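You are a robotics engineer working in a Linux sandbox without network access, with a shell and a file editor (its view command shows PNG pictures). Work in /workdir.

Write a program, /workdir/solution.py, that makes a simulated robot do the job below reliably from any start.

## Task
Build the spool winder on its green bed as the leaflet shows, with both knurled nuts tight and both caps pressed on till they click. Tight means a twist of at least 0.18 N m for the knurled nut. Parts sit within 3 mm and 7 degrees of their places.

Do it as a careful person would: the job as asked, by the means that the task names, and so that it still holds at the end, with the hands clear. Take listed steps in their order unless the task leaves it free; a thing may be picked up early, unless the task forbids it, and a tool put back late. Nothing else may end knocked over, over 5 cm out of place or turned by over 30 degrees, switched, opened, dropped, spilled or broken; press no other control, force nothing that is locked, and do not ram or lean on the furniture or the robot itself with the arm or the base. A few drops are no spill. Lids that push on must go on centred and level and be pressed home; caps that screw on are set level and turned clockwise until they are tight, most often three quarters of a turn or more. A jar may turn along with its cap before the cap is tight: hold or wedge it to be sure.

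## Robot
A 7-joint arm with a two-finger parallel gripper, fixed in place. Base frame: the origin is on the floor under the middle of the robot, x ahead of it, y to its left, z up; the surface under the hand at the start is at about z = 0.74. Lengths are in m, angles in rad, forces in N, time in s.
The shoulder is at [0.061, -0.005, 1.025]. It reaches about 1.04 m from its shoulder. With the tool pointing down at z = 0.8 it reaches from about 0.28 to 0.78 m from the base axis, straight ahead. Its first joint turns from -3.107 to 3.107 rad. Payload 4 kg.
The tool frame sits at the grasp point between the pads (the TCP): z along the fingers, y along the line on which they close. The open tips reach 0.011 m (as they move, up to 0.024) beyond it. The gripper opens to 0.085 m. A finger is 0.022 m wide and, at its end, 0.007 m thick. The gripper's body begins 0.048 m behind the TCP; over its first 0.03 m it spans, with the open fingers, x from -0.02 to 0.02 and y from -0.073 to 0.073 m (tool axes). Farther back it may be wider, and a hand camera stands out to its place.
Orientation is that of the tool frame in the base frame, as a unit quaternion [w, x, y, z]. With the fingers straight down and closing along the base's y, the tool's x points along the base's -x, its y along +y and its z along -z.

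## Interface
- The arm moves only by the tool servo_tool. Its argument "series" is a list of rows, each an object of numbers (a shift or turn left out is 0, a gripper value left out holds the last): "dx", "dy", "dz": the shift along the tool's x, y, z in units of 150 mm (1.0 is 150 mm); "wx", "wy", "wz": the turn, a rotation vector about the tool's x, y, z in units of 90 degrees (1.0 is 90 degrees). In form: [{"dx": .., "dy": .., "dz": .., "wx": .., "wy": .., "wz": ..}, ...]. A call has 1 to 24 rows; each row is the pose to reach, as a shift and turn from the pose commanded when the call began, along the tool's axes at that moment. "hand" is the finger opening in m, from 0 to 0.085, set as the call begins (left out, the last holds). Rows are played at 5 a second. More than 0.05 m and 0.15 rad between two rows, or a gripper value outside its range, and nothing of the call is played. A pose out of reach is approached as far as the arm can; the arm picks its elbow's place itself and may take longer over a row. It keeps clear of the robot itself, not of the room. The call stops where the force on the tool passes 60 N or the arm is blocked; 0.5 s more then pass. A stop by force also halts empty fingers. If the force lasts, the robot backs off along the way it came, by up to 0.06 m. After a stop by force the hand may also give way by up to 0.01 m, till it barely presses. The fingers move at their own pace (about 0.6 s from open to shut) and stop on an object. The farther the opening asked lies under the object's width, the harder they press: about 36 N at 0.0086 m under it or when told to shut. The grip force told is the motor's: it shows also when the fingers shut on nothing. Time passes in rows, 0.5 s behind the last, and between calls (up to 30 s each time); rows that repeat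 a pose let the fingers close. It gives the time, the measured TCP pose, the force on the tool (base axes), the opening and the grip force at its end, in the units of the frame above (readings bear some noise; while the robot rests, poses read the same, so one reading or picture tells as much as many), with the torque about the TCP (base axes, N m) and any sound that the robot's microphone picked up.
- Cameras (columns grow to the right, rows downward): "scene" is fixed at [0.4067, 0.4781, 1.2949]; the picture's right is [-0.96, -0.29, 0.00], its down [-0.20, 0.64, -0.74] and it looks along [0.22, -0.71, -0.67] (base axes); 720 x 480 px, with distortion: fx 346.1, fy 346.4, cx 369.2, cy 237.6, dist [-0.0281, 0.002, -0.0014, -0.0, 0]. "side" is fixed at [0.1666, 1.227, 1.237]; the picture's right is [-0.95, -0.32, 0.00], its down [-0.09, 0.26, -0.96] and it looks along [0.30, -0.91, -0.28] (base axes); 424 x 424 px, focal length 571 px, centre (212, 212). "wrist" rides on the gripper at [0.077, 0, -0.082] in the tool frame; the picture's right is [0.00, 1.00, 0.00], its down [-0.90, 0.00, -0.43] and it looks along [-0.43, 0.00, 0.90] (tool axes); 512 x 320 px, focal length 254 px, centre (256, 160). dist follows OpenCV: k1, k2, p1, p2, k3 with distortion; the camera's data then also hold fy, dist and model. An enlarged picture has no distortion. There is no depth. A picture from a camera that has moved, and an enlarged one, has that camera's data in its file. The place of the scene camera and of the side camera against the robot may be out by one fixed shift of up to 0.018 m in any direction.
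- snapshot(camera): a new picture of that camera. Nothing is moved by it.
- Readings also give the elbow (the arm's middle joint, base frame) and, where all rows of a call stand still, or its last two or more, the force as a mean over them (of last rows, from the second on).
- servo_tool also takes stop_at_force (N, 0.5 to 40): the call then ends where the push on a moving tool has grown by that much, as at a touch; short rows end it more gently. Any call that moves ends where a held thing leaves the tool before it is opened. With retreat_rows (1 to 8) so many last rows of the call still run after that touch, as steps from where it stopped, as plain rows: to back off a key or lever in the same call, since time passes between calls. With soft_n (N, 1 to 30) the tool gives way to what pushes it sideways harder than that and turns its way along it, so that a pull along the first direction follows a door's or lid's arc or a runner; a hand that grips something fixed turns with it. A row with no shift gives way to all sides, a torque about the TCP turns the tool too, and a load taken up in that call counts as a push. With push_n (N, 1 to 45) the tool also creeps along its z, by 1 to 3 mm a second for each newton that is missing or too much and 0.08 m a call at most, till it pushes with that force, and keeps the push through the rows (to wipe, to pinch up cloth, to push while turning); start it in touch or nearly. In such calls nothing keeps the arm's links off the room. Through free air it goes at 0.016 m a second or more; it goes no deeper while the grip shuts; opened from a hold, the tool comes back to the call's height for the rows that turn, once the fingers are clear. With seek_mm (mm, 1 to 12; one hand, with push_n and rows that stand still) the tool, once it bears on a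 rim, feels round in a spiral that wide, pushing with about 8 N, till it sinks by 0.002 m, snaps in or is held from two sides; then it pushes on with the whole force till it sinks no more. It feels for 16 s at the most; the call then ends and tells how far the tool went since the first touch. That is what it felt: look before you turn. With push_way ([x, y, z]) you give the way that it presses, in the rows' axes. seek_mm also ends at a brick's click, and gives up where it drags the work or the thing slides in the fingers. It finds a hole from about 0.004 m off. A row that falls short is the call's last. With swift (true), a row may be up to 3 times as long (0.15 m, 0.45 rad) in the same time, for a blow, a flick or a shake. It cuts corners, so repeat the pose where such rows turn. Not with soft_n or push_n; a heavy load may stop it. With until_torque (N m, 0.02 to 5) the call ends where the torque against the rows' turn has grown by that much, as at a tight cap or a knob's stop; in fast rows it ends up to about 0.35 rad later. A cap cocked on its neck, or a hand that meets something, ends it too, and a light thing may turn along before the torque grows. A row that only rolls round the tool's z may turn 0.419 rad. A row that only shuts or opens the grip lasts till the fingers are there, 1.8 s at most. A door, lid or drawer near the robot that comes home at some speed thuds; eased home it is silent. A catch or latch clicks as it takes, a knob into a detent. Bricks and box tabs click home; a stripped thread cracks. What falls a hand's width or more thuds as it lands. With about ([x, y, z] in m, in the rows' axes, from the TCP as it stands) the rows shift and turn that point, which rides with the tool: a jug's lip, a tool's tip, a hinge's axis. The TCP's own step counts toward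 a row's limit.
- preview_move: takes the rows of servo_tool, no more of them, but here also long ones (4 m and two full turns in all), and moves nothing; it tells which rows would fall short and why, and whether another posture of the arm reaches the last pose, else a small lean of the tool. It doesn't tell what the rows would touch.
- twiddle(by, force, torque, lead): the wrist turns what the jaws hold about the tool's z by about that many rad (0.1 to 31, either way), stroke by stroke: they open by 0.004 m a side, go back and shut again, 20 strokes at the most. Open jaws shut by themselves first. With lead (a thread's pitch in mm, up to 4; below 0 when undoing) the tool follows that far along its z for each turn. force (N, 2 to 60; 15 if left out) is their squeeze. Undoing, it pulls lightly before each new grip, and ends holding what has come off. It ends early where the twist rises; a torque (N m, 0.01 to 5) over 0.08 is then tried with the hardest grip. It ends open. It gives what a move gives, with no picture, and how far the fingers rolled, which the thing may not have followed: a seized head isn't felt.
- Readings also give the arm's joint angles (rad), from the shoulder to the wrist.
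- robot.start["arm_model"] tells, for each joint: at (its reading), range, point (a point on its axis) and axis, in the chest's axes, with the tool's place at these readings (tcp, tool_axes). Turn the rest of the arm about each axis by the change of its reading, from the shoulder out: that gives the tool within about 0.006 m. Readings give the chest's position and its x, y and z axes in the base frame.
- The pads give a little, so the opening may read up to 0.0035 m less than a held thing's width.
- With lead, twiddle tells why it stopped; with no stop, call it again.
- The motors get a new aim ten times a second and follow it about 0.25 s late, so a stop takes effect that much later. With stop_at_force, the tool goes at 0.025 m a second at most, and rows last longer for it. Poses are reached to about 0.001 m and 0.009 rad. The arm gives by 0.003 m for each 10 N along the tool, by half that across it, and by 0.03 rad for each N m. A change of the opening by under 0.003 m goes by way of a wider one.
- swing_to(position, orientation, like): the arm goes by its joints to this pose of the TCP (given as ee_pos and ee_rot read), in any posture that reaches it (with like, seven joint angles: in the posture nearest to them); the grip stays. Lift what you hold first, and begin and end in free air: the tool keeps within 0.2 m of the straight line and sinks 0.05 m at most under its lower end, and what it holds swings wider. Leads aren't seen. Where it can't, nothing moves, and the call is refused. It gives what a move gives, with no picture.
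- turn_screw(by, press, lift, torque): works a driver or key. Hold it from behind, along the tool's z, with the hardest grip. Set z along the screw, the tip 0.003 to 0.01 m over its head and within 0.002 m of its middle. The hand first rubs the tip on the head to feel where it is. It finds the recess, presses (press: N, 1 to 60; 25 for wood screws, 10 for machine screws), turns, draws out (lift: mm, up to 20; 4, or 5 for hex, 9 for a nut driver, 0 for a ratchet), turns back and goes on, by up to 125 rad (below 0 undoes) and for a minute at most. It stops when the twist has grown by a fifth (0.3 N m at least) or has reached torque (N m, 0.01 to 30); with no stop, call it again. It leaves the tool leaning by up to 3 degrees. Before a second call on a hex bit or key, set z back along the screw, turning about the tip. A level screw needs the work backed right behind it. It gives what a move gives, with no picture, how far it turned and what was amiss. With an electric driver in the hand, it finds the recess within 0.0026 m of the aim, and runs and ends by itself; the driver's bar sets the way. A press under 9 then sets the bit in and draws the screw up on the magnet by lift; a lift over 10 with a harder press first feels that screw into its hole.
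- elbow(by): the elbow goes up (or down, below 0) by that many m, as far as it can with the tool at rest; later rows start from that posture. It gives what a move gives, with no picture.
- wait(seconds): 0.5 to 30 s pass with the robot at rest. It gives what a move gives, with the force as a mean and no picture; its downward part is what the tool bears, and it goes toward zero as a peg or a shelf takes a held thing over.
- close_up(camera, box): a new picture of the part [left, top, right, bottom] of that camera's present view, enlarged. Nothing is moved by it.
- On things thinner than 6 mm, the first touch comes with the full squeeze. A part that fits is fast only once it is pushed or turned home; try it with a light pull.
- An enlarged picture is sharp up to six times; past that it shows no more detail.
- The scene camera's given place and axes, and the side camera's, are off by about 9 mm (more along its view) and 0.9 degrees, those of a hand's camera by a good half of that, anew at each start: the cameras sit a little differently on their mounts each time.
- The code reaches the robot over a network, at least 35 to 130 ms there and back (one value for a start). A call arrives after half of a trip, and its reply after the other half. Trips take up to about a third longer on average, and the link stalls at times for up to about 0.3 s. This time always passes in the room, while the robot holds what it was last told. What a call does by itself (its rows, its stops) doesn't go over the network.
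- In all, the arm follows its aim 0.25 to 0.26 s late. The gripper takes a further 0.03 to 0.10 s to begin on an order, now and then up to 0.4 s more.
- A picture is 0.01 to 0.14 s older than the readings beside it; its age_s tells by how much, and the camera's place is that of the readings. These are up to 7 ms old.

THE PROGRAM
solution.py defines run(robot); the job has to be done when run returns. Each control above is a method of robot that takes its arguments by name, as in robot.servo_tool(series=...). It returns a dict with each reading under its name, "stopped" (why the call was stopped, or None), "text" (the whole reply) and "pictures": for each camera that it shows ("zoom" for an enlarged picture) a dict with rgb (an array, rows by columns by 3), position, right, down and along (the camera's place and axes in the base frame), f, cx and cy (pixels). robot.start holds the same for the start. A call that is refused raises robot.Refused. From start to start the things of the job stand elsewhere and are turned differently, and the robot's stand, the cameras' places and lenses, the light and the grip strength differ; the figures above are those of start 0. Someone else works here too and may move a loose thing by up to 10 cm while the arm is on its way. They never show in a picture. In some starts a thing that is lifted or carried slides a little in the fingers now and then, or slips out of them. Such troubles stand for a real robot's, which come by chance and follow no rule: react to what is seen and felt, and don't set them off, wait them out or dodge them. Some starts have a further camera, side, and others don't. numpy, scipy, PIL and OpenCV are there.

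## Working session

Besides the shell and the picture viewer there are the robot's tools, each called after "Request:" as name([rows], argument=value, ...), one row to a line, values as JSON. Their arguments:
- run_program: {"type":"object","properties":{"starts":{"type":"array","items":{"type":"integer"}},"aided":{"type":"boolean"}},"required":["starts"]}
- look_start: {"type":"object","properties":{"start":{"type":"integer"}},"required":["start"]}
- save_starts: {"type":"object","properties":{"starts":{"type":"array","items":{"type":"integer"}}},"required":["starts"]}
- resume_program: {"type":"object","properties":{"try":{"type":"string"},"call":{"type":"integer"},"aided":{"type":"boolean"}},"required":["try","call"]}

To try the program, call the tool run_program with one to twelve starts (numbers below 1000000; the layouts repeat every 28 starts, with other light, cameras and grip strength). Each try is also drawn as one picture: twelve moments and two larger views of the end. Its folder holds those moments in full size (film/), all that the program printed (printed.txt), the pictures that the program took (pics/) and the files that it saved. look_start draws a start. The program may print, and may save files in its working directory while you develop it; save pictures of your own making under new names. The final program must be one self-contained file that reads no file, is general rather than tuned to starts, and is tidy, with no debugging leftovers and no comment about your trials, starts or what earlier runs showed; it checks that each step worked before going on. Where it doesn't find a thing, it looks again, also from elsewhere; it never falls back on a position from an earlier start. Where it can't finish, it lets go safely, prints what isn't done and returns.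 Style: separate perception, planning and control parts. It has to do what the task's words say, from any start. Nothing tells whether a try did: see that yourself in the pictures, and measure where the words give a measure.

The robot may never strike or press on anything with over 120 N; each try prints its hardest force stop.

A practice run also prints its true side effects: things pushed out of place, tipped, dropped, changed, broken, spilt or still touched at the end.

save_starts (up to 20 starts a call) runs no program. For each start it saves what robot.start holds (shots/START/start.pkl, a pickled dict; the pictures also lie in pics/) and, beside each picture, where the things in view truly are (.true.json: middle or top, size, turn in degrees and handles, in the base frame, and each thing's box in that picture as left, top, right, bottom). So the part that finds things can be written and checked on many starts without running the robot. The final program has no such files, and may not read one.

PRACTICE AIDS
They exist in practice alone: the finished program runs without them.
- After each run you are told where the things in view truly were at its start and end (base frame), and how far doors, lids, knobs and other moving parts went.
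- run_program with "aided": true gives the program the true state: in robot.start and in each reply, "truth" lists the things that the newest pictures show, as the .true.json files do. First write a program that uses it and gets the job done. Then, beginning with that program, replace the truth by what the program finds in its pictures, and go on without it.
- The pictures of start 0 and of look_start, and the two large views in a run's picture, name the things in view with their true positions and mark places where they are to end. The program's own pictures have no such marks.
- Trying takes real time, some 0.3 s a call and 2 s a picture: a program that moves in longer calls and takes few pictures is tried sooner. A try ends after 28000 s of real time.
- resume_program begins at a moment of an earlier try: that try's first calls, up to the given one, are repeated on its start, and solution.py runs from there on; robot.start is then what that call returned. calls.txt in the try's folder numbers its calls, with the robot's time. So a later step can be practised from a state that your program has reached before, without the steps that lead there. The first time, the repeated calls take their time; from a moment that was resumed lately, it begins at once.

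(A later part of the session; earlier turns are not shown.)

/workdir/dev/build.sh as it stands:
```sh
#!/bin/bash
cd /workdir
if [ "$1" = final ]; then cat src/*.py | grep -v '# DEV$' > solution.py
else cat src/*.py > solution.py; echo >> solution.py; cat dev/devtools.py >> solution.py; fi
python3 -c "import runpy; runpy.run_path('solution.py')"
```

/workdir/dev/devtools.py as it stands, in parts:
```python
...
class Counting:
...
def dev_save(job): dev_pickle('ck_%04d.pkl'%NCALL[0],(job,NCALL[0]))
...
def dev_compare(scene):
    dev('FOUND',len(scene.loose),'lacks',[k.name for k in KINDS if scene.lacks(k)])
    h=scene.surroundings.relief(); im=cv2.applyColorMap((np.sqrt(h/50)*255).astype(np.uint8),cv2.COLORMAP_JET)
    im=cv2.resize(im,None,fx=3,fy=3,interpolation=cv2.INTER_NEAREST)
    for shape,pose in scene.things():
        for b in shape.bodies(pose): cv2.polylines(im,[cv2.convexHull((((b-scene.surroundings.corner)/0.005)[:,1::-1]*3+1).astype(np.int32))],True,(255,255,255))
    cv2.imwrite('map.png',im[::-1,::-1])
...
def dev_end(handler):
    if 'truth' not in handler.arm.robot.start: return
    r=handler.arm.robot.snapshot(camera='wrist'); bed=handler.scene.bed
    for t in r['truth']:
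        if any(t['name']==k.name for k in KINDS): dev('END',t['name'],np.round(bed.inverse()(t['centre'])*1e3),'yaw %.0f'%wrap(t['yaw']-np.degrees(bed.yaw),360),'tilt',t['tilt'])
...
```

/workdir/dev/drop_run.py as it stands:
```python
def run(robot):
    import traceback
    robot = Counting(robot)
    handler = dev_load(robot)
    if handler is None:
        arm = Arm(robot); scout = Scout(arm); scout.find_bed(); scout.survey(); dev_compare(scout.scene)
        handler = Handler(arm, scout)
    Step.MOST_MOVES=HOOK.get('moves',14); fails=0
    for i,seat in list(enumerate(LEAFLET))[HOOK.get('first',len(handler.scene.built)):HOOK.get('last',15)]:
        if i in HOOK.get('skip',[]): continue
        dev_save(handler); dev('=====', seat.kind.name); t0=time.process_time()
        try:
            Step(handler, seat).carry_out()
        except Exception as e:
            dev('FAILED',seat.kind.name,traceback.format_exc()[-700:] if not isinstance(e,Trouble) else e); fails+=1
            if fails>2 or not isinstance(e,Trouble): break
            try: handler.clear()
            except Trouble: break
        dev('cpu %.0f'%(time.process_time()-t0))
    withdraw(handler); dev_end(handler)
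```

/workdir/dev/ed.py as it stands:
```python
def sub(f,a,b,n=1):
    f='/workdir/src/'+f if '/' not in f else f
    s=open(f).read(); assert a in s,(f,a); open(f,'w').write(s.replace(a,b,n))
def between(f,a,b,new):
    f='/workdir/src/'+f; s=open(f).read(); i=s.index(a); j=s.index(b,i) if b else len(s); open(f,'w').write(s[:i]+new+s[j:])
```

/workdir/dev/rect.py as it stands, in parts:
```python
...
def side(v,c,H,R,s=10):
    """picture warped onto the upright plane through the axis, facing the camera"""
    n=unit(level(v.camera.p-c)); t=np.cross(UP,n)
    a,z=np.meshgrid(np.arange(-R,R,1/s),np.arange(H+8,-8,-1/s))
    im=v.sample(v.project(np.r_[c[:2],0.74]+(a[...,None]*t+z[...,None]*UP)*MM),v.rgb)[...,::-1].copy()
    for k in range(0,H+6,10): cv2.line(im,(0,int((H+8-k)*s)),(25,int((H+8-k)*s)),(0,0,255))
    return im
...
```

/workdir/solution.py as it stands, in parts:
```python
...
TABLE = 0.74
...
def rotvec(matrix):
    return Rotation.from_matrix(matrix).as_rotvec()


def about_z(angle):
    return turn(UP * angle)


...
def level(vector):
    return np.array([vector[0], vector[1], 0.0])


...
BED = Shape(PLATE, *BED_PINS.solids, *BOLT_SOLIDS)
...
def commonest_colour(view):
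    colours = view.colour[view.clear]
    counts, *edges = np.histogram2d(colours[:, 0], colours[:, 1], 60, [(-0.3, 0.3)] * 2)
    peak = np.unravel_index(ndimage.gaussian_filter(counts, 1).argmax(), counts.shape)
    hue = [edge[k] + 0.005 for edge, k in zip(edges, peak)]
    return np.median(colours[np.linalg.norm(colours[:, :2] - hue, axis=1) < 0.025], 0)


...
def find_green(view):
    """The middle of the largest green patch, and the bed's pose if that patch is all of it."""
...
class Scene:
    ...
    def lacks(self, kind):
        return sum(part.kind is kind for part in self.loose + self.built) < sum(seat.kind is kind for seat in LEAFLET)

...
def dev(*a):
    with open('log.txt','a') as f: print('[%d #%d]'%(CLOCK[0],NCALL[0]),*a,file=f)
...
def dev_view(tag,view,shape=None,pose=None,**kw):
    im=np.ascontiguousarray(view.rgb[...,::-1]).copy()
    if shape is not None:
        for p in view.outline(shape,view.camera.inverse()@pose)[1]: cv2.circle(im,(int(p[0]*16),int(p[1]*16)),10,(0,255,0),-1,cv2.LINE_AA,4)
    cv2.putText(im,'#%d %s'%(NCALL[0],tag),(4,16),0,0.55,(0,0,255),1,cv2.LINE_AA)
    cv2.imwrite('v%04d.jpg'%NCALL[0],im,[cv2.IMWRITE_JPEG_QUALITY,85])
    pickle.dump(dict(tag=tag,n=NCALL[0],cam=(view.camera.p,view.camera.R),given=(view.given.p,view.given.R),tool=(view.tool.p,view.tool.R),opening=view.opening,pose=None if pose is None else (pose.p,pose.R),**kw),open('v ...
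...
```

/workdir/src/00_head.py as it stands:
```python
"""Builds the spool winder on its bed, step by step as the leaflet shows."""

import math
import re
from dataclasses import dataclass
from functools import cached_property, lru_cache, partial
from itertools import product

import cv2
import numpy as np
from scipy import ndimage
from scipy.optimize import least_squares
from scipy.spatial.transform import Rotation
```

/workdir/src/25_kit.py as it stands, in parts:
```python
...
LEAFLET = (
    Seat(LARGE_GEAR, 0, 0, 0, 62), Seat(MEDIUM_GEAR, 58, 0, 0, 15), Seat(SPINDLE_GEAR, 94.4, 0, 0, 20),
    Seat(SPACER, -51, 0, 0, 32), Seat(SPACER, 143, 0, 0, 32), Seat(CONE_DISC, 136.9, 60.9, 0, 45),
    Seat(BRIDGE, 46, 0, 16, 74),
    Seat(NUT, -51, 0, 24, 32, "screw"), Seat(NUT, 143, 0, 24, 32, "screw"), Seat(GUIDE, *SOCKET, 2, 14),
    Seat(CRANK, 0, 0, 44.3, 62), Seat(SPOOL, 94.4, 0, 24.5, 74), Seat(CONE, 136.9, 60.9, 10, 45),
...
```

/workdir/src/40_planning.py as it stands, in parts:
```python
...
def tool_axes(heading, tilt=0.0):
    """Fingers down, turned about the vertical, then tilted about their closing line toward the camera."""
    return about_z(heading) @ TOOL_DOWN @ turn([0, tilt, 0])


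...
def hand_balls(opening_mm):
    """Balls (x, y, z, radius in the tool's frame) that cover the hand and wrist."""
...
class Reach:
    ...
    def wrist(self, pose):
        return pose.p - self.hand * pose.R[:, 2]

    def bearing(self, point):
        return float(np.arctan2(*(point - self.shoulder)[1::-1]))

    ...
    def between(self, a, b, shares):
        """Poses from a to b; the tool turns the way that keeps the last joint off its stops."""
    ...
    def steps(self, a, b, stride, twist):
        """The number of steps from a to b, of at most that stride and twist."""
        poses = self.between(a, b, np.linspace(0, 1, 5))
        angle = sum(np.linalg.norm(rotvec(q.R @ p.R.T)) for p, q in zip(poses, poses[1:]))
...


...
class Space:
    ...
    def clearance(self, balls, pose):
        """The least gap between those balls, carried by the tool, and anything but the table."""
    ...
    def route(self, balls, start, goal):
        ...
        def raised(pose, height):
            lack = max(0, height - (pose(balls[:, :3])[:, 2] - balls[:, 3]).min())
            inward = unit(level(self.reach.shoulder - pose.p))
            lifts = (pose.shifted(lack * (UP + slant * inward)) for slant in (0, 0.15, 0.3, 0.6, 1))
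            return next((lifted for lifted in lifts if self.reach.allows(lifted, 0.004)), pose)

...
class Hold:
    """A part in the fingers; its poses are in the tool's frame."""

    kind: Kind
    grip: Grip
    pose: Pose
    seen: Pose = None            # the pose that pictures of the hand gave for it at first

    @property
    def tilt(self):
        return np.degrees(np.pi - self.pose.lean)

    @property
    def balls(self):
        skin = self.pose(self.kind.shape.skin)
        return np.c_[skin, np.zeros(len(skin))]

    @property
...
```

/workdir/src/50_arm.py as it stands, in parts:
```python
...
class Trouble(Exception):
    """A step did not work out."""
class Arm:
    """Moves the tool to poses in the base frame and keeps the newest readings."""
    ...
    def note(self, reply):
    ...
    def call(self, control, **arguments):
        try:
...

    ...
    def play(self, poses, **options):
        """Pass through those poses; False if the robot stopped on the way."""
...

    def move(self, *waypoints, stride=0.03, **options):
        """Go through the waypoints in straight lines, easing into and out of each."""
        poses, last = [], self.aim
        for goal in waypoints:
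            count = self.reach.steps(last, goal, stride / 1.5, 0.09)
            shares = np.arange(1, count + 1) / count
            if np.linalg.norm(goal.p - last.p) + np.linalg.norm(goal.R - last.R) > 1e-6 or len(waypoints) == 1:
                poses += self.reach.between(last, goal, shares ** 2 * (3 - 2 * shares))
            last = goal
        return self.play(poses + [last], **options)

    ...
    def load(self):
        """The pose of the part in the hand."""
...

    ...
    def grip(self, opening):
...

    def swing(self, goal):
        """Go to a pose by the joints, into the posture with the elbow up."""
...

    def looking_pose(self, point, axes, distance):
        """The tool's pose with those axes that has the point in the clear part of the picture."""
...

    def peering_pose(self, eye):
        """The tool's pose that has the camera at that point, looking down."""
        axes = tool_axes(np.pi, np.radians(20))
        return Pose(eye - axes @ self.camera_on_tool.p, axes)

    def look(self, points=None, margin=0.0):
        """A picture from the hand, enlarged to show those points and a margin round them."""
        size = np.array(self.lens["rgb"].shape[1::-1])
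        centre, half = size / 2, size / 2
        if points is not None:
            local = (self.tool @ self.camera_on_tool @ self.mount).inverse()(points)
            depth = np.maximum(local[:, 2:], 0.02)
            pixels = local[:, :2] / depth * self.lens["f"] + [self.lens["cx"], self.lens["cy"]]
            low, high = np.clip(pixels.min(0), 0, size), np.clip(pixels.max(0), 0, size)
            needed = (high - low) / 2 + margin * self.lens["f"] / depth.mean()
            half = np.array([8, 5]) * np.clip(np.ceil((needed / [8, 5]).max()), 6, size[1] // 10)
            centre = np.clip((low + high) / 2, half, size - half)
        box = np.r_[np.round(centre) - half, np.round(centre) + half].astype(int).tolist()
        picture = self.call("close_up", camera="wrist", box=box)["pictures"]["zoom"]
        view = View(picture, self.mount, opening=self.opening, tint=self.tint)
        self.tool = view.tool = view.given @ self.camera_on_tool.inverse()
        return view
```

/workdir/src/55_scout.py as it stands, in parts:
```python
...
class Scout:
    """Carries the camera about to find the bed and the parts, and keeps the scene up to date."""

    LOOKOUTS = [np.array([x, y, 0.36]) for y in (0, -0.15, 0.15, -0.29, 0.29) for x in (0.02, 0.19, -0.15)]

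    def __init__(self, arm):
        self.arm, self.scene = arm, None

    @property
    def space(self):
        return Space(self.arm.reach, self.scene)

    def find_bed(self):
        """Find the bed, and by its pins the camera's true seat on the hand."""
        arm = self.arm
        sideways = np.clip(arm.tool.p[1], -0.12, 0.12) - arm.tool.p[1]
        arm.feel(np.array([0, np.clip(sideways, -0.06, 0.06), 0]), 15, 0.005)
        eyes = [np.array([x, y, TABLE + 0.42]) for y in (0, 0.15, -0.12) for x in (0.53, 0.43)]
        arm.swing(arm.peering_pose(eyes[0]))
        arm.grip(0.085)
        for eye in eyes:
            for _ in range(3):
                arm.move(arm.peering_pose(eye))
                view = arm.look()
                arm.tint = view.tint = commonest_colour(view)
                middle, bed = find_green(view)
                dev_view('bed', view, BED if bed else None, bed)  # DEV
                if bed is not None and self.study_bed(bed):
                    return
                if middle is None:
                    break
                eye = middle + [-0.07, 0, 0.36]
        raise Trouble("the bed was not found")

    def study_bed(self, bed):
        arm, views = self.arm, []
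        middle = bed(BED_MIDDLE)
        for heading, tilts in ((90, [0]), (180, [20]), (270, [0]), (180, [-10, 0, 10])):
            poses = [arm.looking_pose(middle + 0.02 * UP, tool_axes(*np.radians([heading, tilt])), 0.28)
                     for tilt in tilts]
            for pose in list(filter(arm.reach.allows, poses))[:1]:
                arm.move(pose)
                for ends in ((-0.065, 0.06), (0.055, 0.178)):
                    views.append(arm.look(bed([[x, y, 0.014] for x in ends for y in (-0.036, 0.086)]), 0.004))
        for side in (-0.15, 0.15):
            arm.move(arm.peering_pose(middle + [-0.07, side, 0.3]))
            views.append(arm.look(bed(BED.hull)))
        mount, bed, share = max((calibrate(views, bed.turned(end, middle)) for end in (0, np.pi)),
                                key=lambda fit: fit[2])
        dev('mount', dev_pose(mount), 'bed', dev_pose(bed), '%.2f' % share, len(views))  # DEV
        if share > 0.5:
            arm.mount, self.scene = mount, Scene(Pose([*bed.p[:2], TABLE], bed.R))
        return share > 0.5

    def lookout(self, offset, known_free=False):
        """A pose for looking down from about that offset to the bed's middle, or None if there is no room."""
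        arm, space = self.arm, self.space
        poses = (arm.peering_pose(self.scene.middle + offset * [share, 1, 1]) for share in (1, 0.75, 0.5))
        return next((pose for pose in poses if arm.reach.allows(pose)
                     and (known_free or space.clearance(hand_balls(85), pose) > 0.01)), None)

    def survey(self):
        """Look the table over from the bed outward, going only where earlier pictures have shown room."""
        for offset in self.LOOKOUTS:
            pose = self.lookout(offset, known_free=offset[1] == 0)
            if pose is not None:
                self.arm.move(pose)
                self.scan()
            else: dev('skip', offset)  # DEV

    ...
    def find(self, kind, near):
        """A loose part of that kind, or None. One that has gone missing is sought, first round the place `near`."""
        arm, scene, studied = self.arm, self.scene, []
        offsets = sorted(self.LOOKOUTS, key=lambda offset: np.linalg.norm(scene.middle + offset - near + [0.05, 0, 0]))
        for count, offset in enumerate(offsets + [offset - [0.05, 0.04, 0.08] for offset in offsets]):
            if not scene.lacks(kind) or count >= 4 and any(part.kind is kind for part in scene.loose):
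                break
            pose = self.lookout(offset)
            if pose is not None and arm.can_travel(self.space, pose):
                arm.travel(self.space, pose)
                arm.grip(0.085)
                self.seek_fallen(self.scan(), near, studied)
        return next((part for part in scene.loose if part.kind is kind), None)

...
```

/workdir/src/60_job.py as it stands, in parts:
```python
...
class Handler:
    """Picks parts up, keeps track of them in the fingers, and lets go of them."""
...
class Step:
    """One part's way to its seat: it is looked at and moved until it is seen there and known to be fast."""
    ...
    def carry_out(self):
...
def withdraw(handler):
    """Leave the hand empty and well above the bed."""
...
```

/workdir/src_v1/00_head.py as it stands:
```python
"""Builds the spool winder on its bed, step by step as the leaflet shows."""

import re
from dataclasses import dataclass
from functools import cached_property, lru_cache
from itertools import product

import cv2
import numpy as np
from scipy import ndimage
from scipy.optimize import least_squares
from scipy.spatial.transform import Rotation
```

```bash
cd /workdir; cat > /tmp/e1.py <<'EOF'
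exec(open('/workdir/dev/ed.py').read())
sub('00_head.py','from itertools import product','from itertools import groupby, product')
between('50_arm.py','    def move(self, *waypoints','    @property\n    def balls','''    def move(self, *waypoints, **options):
        """Go through the waypoints in straight lines, easing into and out of each. Wide turns are made in stages."""
        poses = [self.aim]
        for goal in waypoints:
            count = self.reach.steps(poses[-1], goal, 0.02, 0.09)
            shares = np.arange(1, count + 1) / count
            poses += self.reach.between(poses[-1], goal, shares ** 2 * (3 - 2 * shares))
        poses.append(waypoints[-1])
        turning = np.cumsum([np.abs(rotvec(a.R.T @ b.R)) @ [3, 3, 1] for a, b in zip(poses, poses[1:])])
        stages = turning // (turning[-1] / max(1, np.ceil(turning[-1] / 1.8)) + 1e-3)
        for _, stage in groupby(zip(stages, poses[1:]), key=lambda row: row[0]):
            if not self.play([pose for _, pose in stage], **options):
                return False
            if turning[-1] > 0.3:
                self.raise_elbow()
        return True

    def raise_elbow(self):
        """Bring the elbow back up if the tool's turning has swung it out to one side."""
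        aside = about_z(self.reach.bearing(self.reach.wrist(self.tool)))[:, 1]
        if abs(aside @ (self.reply["elbow"] - self.reach.shoulder)) > 0.075:
            dev('  elbow', aside @ (self.reply["elbow"] - self.reach.shoulder), np.array(self.reply['joint angles']))  # DEV
            self.note(self.call("elbow", by=0.3))

''')
between('50_arm.py','    def peering_pose','    def look(','''    def overlook(self, point, distance):
        """A pose within reach for looking down on a point as steeply as can be, or None."""
        poses = (self.looking_pose(point, tool_axes(np.pi, np.radians(tilt)), distance) for tilt in (20, 12, 5, -2, -9))
        return next(filter(self.reach.allows, poses), None)

''')
between('55_scout.py','        eyes = [np.array','    def study_bed','''        spots = [np.array([x, y, TABLE]) for y in (0, 0.15, -0.12) for x in (0.55, 0.45)]
        arm.swing(arm.overlook(spots[0], 0.41) or arm.tool)
        arm.grip(0.085)
        for spot in spots:
            for distance in (0.41, 0.36, 0.36):
                arm.move(arm.overlook(spot, distance) or arm.aim)
                view = arm.look()
                arm.tint = view.tint = commonest_colour(view)
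                middle, bed = find_green(view)
                dev_view('bed', view, BED if bed else None, bed)  # DEV
                if bed is not None and self.study_bed(bed):
                    return
                if middle is None:
                    break
                spot = middle - [0.04, 0, 0]
        raise Trouble("the bed was not found")

''')
sub('55_scout.py','arm.move(arm.peering_pose(middle + [-0.07, side, 0.3]))','arm.move(arm.overlook(middle + [-0.055, side, 0], 0.3) or arm.aim)')
sub('55_scout.py','LOOKOUTS = [np.array([x, y, 0.36]) for y in (0, -0.15, 0.15, -0.29, 0.29) for x in (0.02, 0.19, -0.15)]','LOOKOUTS = [np.array([x, y, 0]) for y in (0, -0.15, 0.15, -0.29, 0.29) for x in (0.04, 0.21, -0.13)]')
between('55_scout.py','    def lookout(','    def survey','''    def lookout(self, offset, distance=0.36, known_free=False):
        """A pose for looking down at about that offset from the bed's middle, or None if there is no room."""
        poses = (self.arm.overlook(self.scene.middle + offset * [share, 1, 1], distance) for share in (1, 0.75, 0.5))
        return next((pose for pose in poses if pose is not None
                     and (known_free or self.space.clearance(hand_balls(85), pose) > 0.01)), None)

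''')
between('55_scout.py','        offsets = sorted(self.LOOKOUTS','            if not scene.lacks(kind) or count','''        offsets = sorted(self.LOOKOUTS, key=lambda offset: np.linalg.norm(level(scene.middle + offset - near)))
        rounds = [(offset, 0.36) for offset in offsets] + [(offset - [0.05, 0.04, 0], 0.28) for offset in offsets]
        for count, (offset, distance) in enumerate(rounds):
''')
sub('55_scout.py','pose = self.lookout(offset)\n            if pose is not None and arm.can','pose = self.lookout(offset, distance)\n            if pose is not None and arm.can')
sub('40_planning.py','for slant in (0, 0.15, 0.3, 0.6, 1))','for slant in (0, 0.15, 0.3, -0.3, 0.6, -0.6, 1, -1))')
EOF
python3 /tmp/e1.py; dev/build.sh; cat dev/data.py | head -50
cat > /tmp/t.py <<'EOF'
exec(open('/workdir/solution.py').read())
import pickle
class R: pass
for n in (0,3,7,13,20):
    st=pickle.load(open(f'/workdir/shots/{n}/start.pkl','rb')); r=R(); r.start=st
    arm=Arm(r)
    def t(p): return '--' if p is None else '%d'%round(np.degrees(np.arcsin(p.R[0,2])))
    print(n,arm.reach.shoulder,[t(arm.overlook(np.array([x,y,TABLE]),0.41)) for y in (0,.15,-.12) for x in (.55,.45)])
    for mx in (0.53,0.6):
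        print('  ',[t(arm.overlook(np.array([mx,0.05,TABLE])+o,0.36)) for o in Scout.LOOKOUTS],[t(arm.overlook(np.array([mx-.055,y,TABLE]),0.3)) for y in (-.1,.2)])
EOF
python3 /tmp/t.py
```

```text
import sys,runpy,pickle,json,glob,os,time
import numpy as np, cv2
S=runpy.run_path('/workdir/solution.py'); globals().update({k:v for k,v in S.items() if not k.startswith('__')})
BYNAME={k.name:k for k in KINDS}
def true_parts(T,table=0.74):
    out=[]
    for t in T:
        k=BYNAME.get(t['name'])
        if k:
            p=Pose([*t['centre'][:2],table+k.rest*MM],about_z(np.radians(t['yaw'])))
            if k is CRANK: p=p@Pose([-0.0222,0,0])
            out.append((k,p))
    return out
def qpose(r):
    w,x,y,z=r['ee_rot']; return Pose(r['ee_pos'],Rotation.from_quat([x,y,z,w]).as_matrix())
def start_views():
    for n in range(28):
        s=pickle.load(open(f'/workdir/shots/{n}/start.pkl','rb'))
        T=json.load(open(f'/workdir/shots/{n}/pics/000_scene.true.json'))
        if isinstance(T,dict): T=T.get('things',T)
        yield 's%d'%n,View(s['pictures']['wrist'],Pose(),qpose(s),0.085),true_parts(T)
def survey_views():
    for f in sorted(glob.glob('/workdir/runs/*/survey.pkl')):
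        d=pickle.load(open(f,'rb')); P=true_parts(d['start']['truth'])
        for i,v in enumerate(d['views']):
            yield f.split('/')[-2][4:]+'_%d'%i,View(v['pic'],Pose(),Pose(*v['tool']),0.085),P
def load_view(run,n):
    """a view saved by dev_view, with its raw picture"""
    d=pickle.load(open(f'{run}/v{n:04d}.pkl','rb'))
    for j in glob.glob(f'{run}/pics/*.json'):
        if j.endswith('true.json'): continue
        c=json.load(open(j))
        if 'position' in c and np.abs(np.array(c['position'])-d['given'][0]).max()<2e-5 and abs(c['f']-d.get('f',c['f']))<0.1:
            c['rgb']=cv2.imread(j[:-4]+'png')[...,::-1].copy()
            v=View(c,Pose(*d['given']).inverse()@Pose(*d['cam']),Pose(*d['tool']),d['opening'])
            return v,(None if d['pose'] is None else Pose(*d['pose']))
def draw(v,shape,pose,im=None,col=(0,255,0)):
    im=np.ascontiguousarray(v.rgb[...,::-1]).copy() if im is None else im
    for p in v.outline(shape,v.camera.inverse()@pose)[1]: cv2.circle(im,(int(p[0]*16),int(p[1]*16)),8,col,-1,cv2.LINE_AA,4)
    return im
def load(run,n):
    """view saved by dev_view from its jpg-free raw picture, plus the saved dict"""
    d=pickle.load(open(f'{run}/v{n:04d}.pkl','rb')); v,pose=load_view(run,n); v.tint=d.get('tint'); return v,pose,d
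PAL=np.array([(230,200,160),(90,170,90),(255,255,255),(170,230,250),(20,20,20),(40,60,120),(90,150,210),(0,215,255),(0,0,220),(220,80,0),(180,0,140)],np.uint8)
0 [ 0.06 -0.01  1.02] ['12', '5', '12', '5', '12', '5']
   ['20', '20', '-2', '20', '20', '-2', '20', '20', '5', '20', '20', '5', '20', '20', '20'] ['12', '20']
   ['20', '20', '5', '20', '20', '5', '20', '20', '12', '20', '20', '12', '20', '20', '20'] ['20', '20']
3 [ 0.06 -0.01  1.02] ['12', '5', '12', '5', '12', '5']
   ['20', '20', '-2', '20', '20', '-2', '20', '20', '5', '20', '20', '5', '20', '20', '20'] ['12', '20']
   ['20', '20', '5', '20', '20', '5', '20', '20', '12', '20', '20', '12', '20', '20', '20'] ['20', '20']
7 [ 0.06 -0.01  1.02] ['12', '5', '12', '5', '12', '5']
   ['20', '20', '-2', '20', '20', '-2', '20', '20', '5', '20', '20', '5', '20', '20', '20'] ['12', '20']
   ['20', '20', '5', '20', '20', '5', '20', '20', '12', '20', '20', '12', '20', '20', '20'] ['20', '20']
13 [ 0.06 -0.01  1.02] ['12', '5', '12', '5', '12', '5']
   ['20', '20', '-2', '20', '20', '-2', '20', '20', '5', '20', '20', '5', '20', '20', '20'] ['12', '20']
   ['20', '20', '5', '20', '20', '5', '20', '20', '12', '20', '20', '12', '20', '20', '20'] ['20', '20']
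20 [ 0.06 -0.    1.02] ['12', '5', '12', '5', '12', '5']
   ['12', '20', '-2', '20', '20', '-2', '20', '20', '5', '20', '20', '5', '20', '20', '20'] ['12', '20']
   ['20', '20', '5', '20', '20', '5', '20', '20', '12', '20', '20', '12', '20', '20', '20'] ['20', '20']
```

```bash
cd /workdir; ls dev/hook.json 2>&1; grep -n "raise_elbow\|overlook" src/*.py | head; dev/build.sh; (timeout 560 python3 dev/plan_all.py 0 2 4 6 8 10 12 14 16 18 20 22 24 26 > /tmp/pa0.txt 2>&1 &  timeout 560 python3 dev/plan_all.py 1 3 5 7 9 11 13 15 17 19 21 23 25 27 > /tmp/pa1.txt 2>&1; wait); cat /tmp/pa0.txt /tmp/pa1.txt | sort -n
```

```text
ls: cannot access 'dev/hook.json': No such file or directory
src/50_arm.py:81:                self.raise_elbow()
src/50_arm.py:84:    def raise_elbow(self):
src/50_arm.py:159:    def overlook(self, point, distance):
src/55_scout.py:23:        arm.swing(arm.overlook(spots[0], 0.41) or arm.tool)
src/55_scout.py:27:                arm.move(arm.overlook(spot, distance) or arm.aim)
src/55_scout.py:50:            arm.move(arm.overlook(middle + [-0.055, side, 0], 0.3) or arm.aim)
src/55_scout.py:61:        poses = (self.arm.overlook(self.scene.middle + offset * [share, 1, 1], distance) for share in (1, 0.75, 0.5))
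0 18s ['park knurled nut']
1 15s ['gear bridge sway0 g1 t0 o0', 'park crank cap', 'spool cap sway0 g0 t0 o-4']
2 19s ['park knurled nut']
3 13s ['crank handle sway3 g0 t24 o4', 'park spool cap']
4 14s ['spool cap sway0 g0 t0 o-4']
5 23s ['park knurled nut', 'park crank cap']
6 18s []
7 27s ['spindle gear sway0 g1 t48 o-0', 'park spindle gear', 'gear bridge sway0 g2 t0 o-0', 'park crank cap', 'park spool cap']
8 14s ['crank handle sway0 g0 t0 o4']
9 28s ['spacer sway0 g0 t40 o-7', 'park spacer', 'park knurled nut', 'park spool cap']
10 22s ['cone disc NOGRASP']
11 27s ['spool cap sway0 g0 t0 o-4']
12 24s ['spacer sway0 g0 t32 o-5', 'park spacer', 'park knurled nut']
13 16s []
14 23s ['park knurled nut', 'crank cap sway0 g0 t0 o-4']
15 18s ['gear bridge sway6 g0 t0 o0', 'park crank cap']
16 16s ['knurled nut sway0 g0 t0 o-4', 'crank handle sway6 g1 t24 o4']
17 14s []
18 12s []
19 22s ['medium gear sway0 g0 t0 o-4', 'crank cap sway0 g0 t0 o-4']
20 24s ['park spool cap']
21 24s ['spacer sway0 g0 t32 o-5', 'park spacer', 'park knurled nut', 'park spool cap']
22 21s ['park knurled nut', 'crank handle sway6 g0 t24 o4']
23 23s ['park spool cap']
24 21s ['park knurled nut', 'park knurled nut']
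25 24s []
26 20s ['park crank cap', 'spool cap sway0 g0 t0 o4']
27 20s ['knurled nut sway0 g0 t0 o8']
```

```bash
cd /workdir; cat > /tmp/e2.py <<'EOF'
exec(open('/workdir/dev/ed.py').read())
between('60_job.py','def run(robot):',None,'''def run(robot):
    robot = Counting(robot)  # DEV
    arm = Arm(robot)
    scout = Scout(arm)
    try:
        scout.find_bed()
    except Trouble as trouble:
        print(f"Nothing is built: {trouble}.")
        return
    handler = Handler(arm, scout)
    try:
        scout.survey()
        dev_compare(scout.scene)  # DEV
        for seat in LEAFLET:
            dev_save(handler); dev('=====', seat.kind.name)  # DEV
            Step(handler, seat).carry_out()
        print("The spool winder is built.")
    except Trouble as trouble:
        lacking = ", ".join(seat.kind.name for seat in LEAFLET[len(scout.scene.built):])
        print(f"Stopped, since {trouble}. Not fitted: {lacking}.")
    withdraw(handler)
    dev_end(handler)  # DEV
''')
EOF
python3 /tmp/e2.py; dev/build.sh
```

```text
(no output)
```

Request:
run_program(starts=[1,2,9,16,21,22], aided=true)

```text
start 1: the program ran to its end; ended at 1059 s after 504 calls; force stops 0; side effects: none; picture: runs/024_start1/film.png
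truly, at the start (base frame, m): large gear middle [0.355, 0.107, 0.767], turned -82.0 degrees; medium gear middle [0.713, 0.437, 0.748], turned -130.0 degrees; spindle gear middle [0.689, 0.288, 0.777], turned 167.0 degrees; gear bridge middle [0.69, 0.13, 0.756], turned -90.0 degrees; spacer middle [0.403, -0.072, 0.748], turned 170.0 degrees; spacer middle [0.661, -0.207, 0.748], turned 37.0 degrees; crank handle middle [0.43, 0.292, 0.76], turned 96.0 degrees; bare spool middle [0.637, 0.034, 0.76], turned -94.0 degrees; thread guide middle [0.69, -0.155, 0.774], turned -90.0 degrees; cone disc middle [0.602, -0.067, 0.745], turned -165.0 degrees; silk cone middle [0.683, -0.053, 0.777], turned -142.0 degrees; knurled nut middle [0.375, 0.012, 0.747], turned 53.0 degrees; knurled nut middle [0.737, 0.137, 0.747], turned -108.0 degrees; crank cap middle [0.817, -0.215, 0.747], turned 177.0 degrees; spool cap middle [0.699, -0.22, 0.747], turned -157.0 degrees
truly, at the end (base frame, m): large gear middle [0.53, 0.185, 0.779], turned -90.0 degrees; medium gear middle [0.567, 0.153, 0.766], turned 133.0 degrees; spindle gear middle [0.689, 0.288, 0.777], turned 167.0 degrees; gear bridge middle [0.69, 0.13, 0.756], turned -90.0 degrees; spacer middle [0.403, -0.072, 0.748], turned 170.0 degrees; spacer middle [0.661, -0.207, 0.748], turned 37.0 degrees; crank handle middle [0.43, 0.292, 0.76], turned 96.0 degrees; bare spool middle [0.637, 0.034, 0.76], turned -94.0 degrees; thread guide middle [0.69, -0.155, 0.774], turned -90.0 degrees; cone disc middle [0.602, -0.067, 0.745], turned -165.0 degrees; silk cone middle [0.683, -0.053, 0.777], turned -142.0 degrees; knurled nut middle [0.375, 0.012, 0.747], turned 53.0 degrees; knurled nut middle [0.737, 0.137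, 0.747], turned -108.0 degrees; crank cap middle [0.817, -0.215, 0.747], turned 177.0 degrees; spool cap middle [0.699, -0.22, 0.747], turned -157.0 degrees; spool winder leaflet middle [0.879, 0.13, 0.873], turned -90.0 degrees
medium gear: it is not in the fingers
medium gear: it is no longer where it was
medium gear: it is no longer where it was
medium gear: it is no longer where it was
medium gear: it is no longer where it was
medium gear: it is no longer where it was
medium gear: it is no longer where it was
medium gear: it is no longer where it was
medium gear: it is no longer where it was
medium gear: it is no longer where it was
medium gear: it is no longer where it was
medium gear: it is not in the fingers
medium gear: it is not in the fingers
medium gear: there is no room to put it down
Stopped, since the medium gear could not be fitted. Not fitted: medium gear, spindle gear, spacer, spacer, cone disc, gear bridge, knurled nut, knurled nut, thread guide, crank handle, bare spool, silk cone, crank cap, spool cap.
withdrawing: there is no room to put it down
withdrawing: there is no room to put it down
withdrawing: there is no room to put it down

start 2: the program ran to its end; ended at 1272 s after 560 calls; force stops 0; side effects: none; picture: runs/024_start2/film.png
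truly, at the start (base frame, m): large gear middle [0.614, 0.048, 0.767], turned -96.0 degrees; medium gear middle [0.44, 0.079, 0.748], turned -118.0 degrees; spindle gear middle [0.745, -0.04, 0.777], turned 180.0 degrees; gear bridge middle [0.69, -0.17, 0.756], turned -90.0 degrees; spacer middle [0.674, -0.025, 0.748], turned 10.0 degrees; spacer middle [0.65, -0.37, 0.748], turned 103.0 degrees; crank handle middle [0.519, 0.026, 0.76], turned -91.0 degrees; bare spool middle [0.394, -0.25, 0.76], turned 144.0 degrees; thread guide middle [0.69, -0.455, 0.774], turned -90.0 degrees; cone disc middle [0.507, -0.499, 0.745], turned -6.0 degrees; silk cone middle [0.63, -0.434, 0.777], turned 21.0 degrees; knurled nut middle [0.312, -0.338, 0.747], turned 129.0 degrees; knurled nut middle [0.712, -0.344, 0.747], turned -158.0 degrees; crank cap middle [0.446, -0.243, 0.747], turned 152.0 degrees; spool cap middle [0.643, -0.187, 0.747], turned -148.0 degrees; spool winder leaflet middle [0.882, -0.192, 0.873], turned -90.0 degrees
truly, at the end (base frame, m): large gear middle [0.53, -0.115, 0.779], turned -89.0 degrees; medium gear middle [0.53, -0.173, 0.76], turned 139.0 degrees; spindle gear middle [0.53, -0.209, 0.789], turned 119.0 degrees; gear bridge middle [0.53, -0.16, 0.772], turned -90.0 degrees; spacer middle [0.53, -0.064, 0.76], turned -19.0 degrees; spacer middle [0.53, -0.258, 0.76], turned 143.0 degrees; crank handle middle [0.531, -0.138, 0.816], turned -89.0 degrees; bare spool middle [0.53, -0.21, 0.798], turned 131.0 degrees; thread guide middle [0.597, -0.182, 0.786], turned -89.0 degrees; cone disc middle [0.592, -0.252, 0.757], turned -16.0 degrees; silk cone middle [0.591, -0.252, 0.799], turned 42.0 degrees; knurled nut middle [0.53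, -0.064, 0.783], turned -40.0 degrees; knurled nut middle [0.53, -0.258, 0.783], turned 2.0 degrees; crank cap middle [0.53, -0.115, 0.814], turned 91.0 degrees; spool cap middle [0.53, -0.209, 0.826], turned -168.0 degrees; spool winder leaflet middle [0.882, -0.192, 0.873], turned -90.0 degrees
The spool winder is built.

start 9: the program ran to its end; ended at 1329 s after 636 calls; force stops 0; side effects: none; picture: runs/024_start9/film.png
truly, at the start (base frame, m): large gear middle [0.701, 0.091, 0.767], turned -15.0 degrees; medium gear middle [0.521, 0.032, 0.748], turned -152.0 degrees; spindle gear middle [0.394, -0.114, 0.777], turned -141.0 degrees; gear bridge middle [0.69, -0.17, 0.756], turned -90.0 degrees; spacer middle [0.818, -0.502, 0.748], turned 158.0 degrees; spacer middle [0.432, -0.191, 0.748], turned 145.0 degrees; crank handle middle [0.593, 0.102, 0.76], turned 166.0 degrees; bare spool middle [0.647, -0.49, 0.76], turned -20.0 degrees; thread guide middle [0.69, -0.455, 0.774], turned -90.0 degrees; cone disc middle [0.56, -0.4, 0.745], turned -123.0 degrees; silk cone middle [0.379, -0.422, 0.777], turned -118.0 degrees; knurled nut middle [0.359, -0.179, 0.747], turned 79.0 degrees; knurled nut middle [0.388, -0.538, 0.747], turned 60.0 degrees; crank cap middle [0.51, -0.335, 0.747], turned -172.0 degrees; spool cap middle [0.761, -0.36, 0.747], turned 172.0 degrees; floss card middle [0.509, 0.247, 0.763], turned -90.0 degrees
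truly, at the end (base frame, m): large gear middle [0.53, -0.115, 0.779], turned -90.0 degrees; medium gear middle [0.53, -0.173, 0.76], turned 122.0 degrees; spindle gear middle [0.53, -0.21, 0.789], turned 150.0 degrees; gear bridge middle [0.529, -0.161, 0.772], turned -90.0 degrees; spacer middle [0.53, -0.065, 0.76], turned 18.0 degrees; spacer middle [0.53, -0.258, 0.76], turned 135.0 degrees; crank handle middle [0.53, -0.138, 0.816], turned -90.0 degrees; bare spool middle [0.53, -0.21, 0.798], turned -51.0 degrees; thread guide middle [0.597, -0.182, 0.786], turned -89.0 degrees; cone disc middle [0.592, -0.252, 0.757], turned -103.0 degrees; silk cone middle [0.59, -0.252, 0.799], turned -98.0 degrees; knurled nut middle [0.53, -0.258, 0.783], turned -135.0 degrees; knurled nut middle [0.53, -0.064, 0.783], turned 141.0 degrees; crank cap middle [0.53, -0.115, 0.814], turned -152.0 degrees; spool cap middle [0.53, -0.21, 0.826], turned 142.0 degrees; spool winder leaflet middle [0.869, -0.097, 0.873], turned -90.0 degrees
knurled nut: it is not in the fingers
thread guide: it is not in the fingers
The spool winder is built.

start 16: the program ran to its end; ended at 1130 s after 473 calls; force stops 0; side effects: none; picture: runs/024_start16/film.png
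truly, at the start (base frame, m): large gear middle [0.384, 0.273, 0.767], turned -20.0 degrees; medium gear middle [0.474, 0.12, 0.748], turned -62.0 degrees; spindle gear middle [0.529, 0.223, 0.777], turned 147.0 degrees; gear bridge middle [0.74, 0.08, 0.756], turned -90.0 degrees; spacer middle [0.724, -0.116, 0.748], turned 172.0 degrees; spacer middle [0.778, -0.19, 0.748], turned 15.0 degrees; crank handle middle [0.807, 0.383, 0.76], turned 81.0 degrees; bare spool middle [0.83, -0.252, 0.76], turned 147.0 degrees; thread guide middle [0.74, -0.205, 0.774], turned -90.0 degrees; cone disc middle [0.48, -0.155, 0.745], turned -43.0 degrees; silk cone middle [0.632, -0.147, 0.777], turned -26.0 degrees; knurled nut middle [0.702, -0.261, 0.747], turned 71.0 degrees; knurled nut middle [0.642, -0.274, 0.747], turned -143.0 degrees; crank cap middle [0.519, -0.252, 0.747], turned 133.0 degrees; spool cap middle [0.649, -0.082, 0.747], turned -87.0 degrees; floss card middle [0.559, 0.497, 0.763], turned -90.0 degrees
truly, at the end (base frame, m): large gear middle [0.58, 0.135, 0.779], turned -87.0 degrees; medium gear middle [0.58, 0.077, 0.76], turned -2.0 degrees; spindle gear middle [0.58, 0.041, 0.789], turned 92.0 degrees; gear bridge middle [0.581, 0.09, 0.772], turned -90.0 degrees; spacer middle [0.58, 0.186, 0.76], turned -96.0 degrees; spacer middle [0.58, -0.007, 0.76], turned -5.0 degrees; crank handle middle [0.581, 0.111, 0.815], turned -87.0 degrees; bare spool middle [0.83, -0.252, 0.76], turned 147.0 degrees; thread guide middle [0.647, 0.068, 0.786], turned -90.0 degrees; cone disc middle [0.642, -0.002, 0.757], turned -9.0 degrees; silk cone middle [0.632, -0.147, 0.777], turned -26.0 degrees; knurled nut middle [0.58, -0.008, 0.783], turned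 -172.0 degrees; knurled nut middle [0.58, 0.186, 0.783], turned -75.0 degrees; crank cap middle [0.519, -0.252, 0.747], turned 133.0 degrees; spool cap middle [0.649, -0.082, 0.747], turned -87.0 degrees; spool winder leaflet middle [0.929, 0.08, 0.873], turned -90.0 degrees
spacer: it is not in the fingers
crank handle: there is no room to put it down
crank handle: there is no room to put it down
crank handle: there is no room to put it down
crank handle: there is no room to put it down
crank handle: there is no room to put it down
crank handle: there is no room to put it down
crank handle: there is no room to put it down
crank handle: there is no room to put it down
crank handle: there is no room to put it down
crank handle: there is no room to put it down
crank handle: there is no room to put it down
crank handle: there is no room to put it down
crank handle: there is no room to put it down
Stopped, since the crank handle could not be fitted. Not fitted: crank handle, bare spool, silk cone, crank cap, spool cap.
withdrawing: there is no room to put it down
withdrawing: there is no room to put it down
withdrawing: there is no room to put it down

start 21: the program ran to its end; ended at 1243 s after 560 calls; force stops 0; side effects: none; picture: runs/024_start21/film.png
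truly, at the start (base frame, m): large gear middle [0.618, 0.358, 0.767], turned -169.0 degrees; medium gear middle [0.748, 0.359, 0.748], turned 56.0 degrees; spindle gear middle [0.656, 0.446, 0.777], turned 135.0 degrees; gear bridge middle [0.74, 0.13, 0.756], turned -90.0 degrees; spacer middle [0.907, -0.157, 0.748], turned -13.0 degrees; spacer middle [0.497, -0.005, 0.748], turned 2.0 degrees; crank handle middle [0.49, 0.088, 0.76], turned 175.0 degrees; bare spool middle [0.648, -0.19, 0.76], turned -20.0 degrees; thread guide middle [0.74, -0.155, 0.774], turned -90.0 degrees; cone disc middle [0.515, -0.091, 0.745], turned 49.0 degrees; silk cone middle [0.478, -0.221, 0.777], turned -171.0 degrees; knurled nut middle [0.791, 0.102, 0.747], turned 136.0 degrees; knurled nut middle [0.468, 0.157, 0.747], turned 41.0 degrees; crank cap middle [0.759, -0.038, 0.747], turned -23.0 degrees; spool cap middle [0.804, -0.082, 0.747], turned -39.0 degrees
truly, at the end (base frame, m): large gear middle [0.58, 0.185, 0.779], turned 90.0 degrees; medium gear middle [0.58, 0.127, 0.76], turned 100.0 degrees; spindle gear middle [0.58, 0.091, 0.789], turned 180.0 degrees; gear bridge middle [0.581, 0.138, 0.772], turned -90.0 degrees; spacer middle [0.58, 0.237, 0.76], turned 147.0 degrees; spacer middle [0.581, 0.042, 0.76], turned 42.0 degrees; crank handle middle [0.58, 0.162, 0.816], turned -90.0 degrees; bare spool middle [0.581, 0.091, 0.798], turned 56.0 degrees; thread guide middle [0.647, 0.118, 0.786], turned -91.0 degrees; cone disc middle [0.641, 0.048, 0.757], turned 69.0 degrees; silk cone middle [0.642, 0.047, 0.799], turned 149.0 degrees; knurled nut middle [0.58, 0.236, 0.783], turned -57.0 degrees; knurled nut middle [0.58, 0.042, 0.783], turned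 155.0 degrees; crank cap middle [0.58, 0.185, 0.814], turned -3.0 degrees; spool cap middle [0.58, 0.091, 0.826], turned -19.0 degrees; spool winder leaflet middle [0.929, 0.13, 0.873], turned -90.0 degrees
The spool winder is built.

start 22: the program ran to its end; ended at 1145 s after 512 calls; force stops 0; side effects: none; picture: runs/024_start22/film.png
truly, at the start (base frame, m): large gear middle [0.34, 0.188, 0.767], turned 97.0 degrees; medium gear middle [0.628, 0.318, 0.748], turned -89.0 degrees; spindle gear middle [0.612, 0.461, 0.777], turned 17.0 degrees; gear bridge middle [0.69, 0.13, 0.756], turned -90.0 degrees; spacer middle [0.577, -0.117, 0.748], turned 154.0 degrees; spacer middle [0.552, -0.046, 0.748], turned 115.0 degrees; crank handle middle [0.733, 0.439, 0.76], turned -91.0 degrees; bare spool middle [0.41, -0.008, 0.76], turned -53.0 degrees; thread guide middle [0.69, -0.155, 0.774], turned -90.0 degrees; cone disc middle [0.449, -0.147, 0.745], turned -176.0 degrees; silk cone middle [0.605, -0.19, 0.777], turned 134.0 degrees; knurled nut middle [0.817, -0.144, 0.747], turned 150.0 degrees; knurled nut middle [0.623, -0.088, 0.747], turned -7.0 degrees; crank cap middle [0.464, 0.261, 0.747], turned 105.0 degrees; spool cap middle [0.367, 0.118, 0.747], turned 76.0 degrees
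truly, at the end (base frame, m): large gear middle [0.53, 0.186, 0.779], turned 90.0 degrees; medium gear middle [0.53, 0.127, 0.76], turned -43.0 degrees; spindle gear middle [0.53, 0.091, 0.789], turned 38.0 degrees; gear bridge middle [0.529, 0.139, 0.772], turned -90.0 degrees; spacer middle [0.531, 0.236, 0.76], turned -87.0 degrees; spacer middle [0.53, 0.043, 0.76], turned 166.0 degrees; crank handle middle [0.53, 0.162, 0.816], turned -89.0 degrees; bare spool middle [0.53, 0.091, 0.798], turned 7.0 degrees; thread guide middle [0.597, 0.119, 0.786], turned -91.0 degrees; cone disc middle [0.591, 0.049, 0.757], turned -166.0 degrees; silk cone middle [0.59, 0.049, 0.799], turned 154.0 degrees; knurled nut middle [0.53, 0.236, 0.783], turned 11.0 degrees; knurled nut middle [0.53, 0.042, 0.783], turned 145.0 degrees; crank cap middle [0.53, 0.185, 0.814], turned 115.0 degrees; spool cap middle [0.53, 0.091, 0.826], turned 55.0 degrees; spool winder leaflet middle [0.854, 0.167, 0.873], turned -85.0 degrees
The spool winder is built.
```

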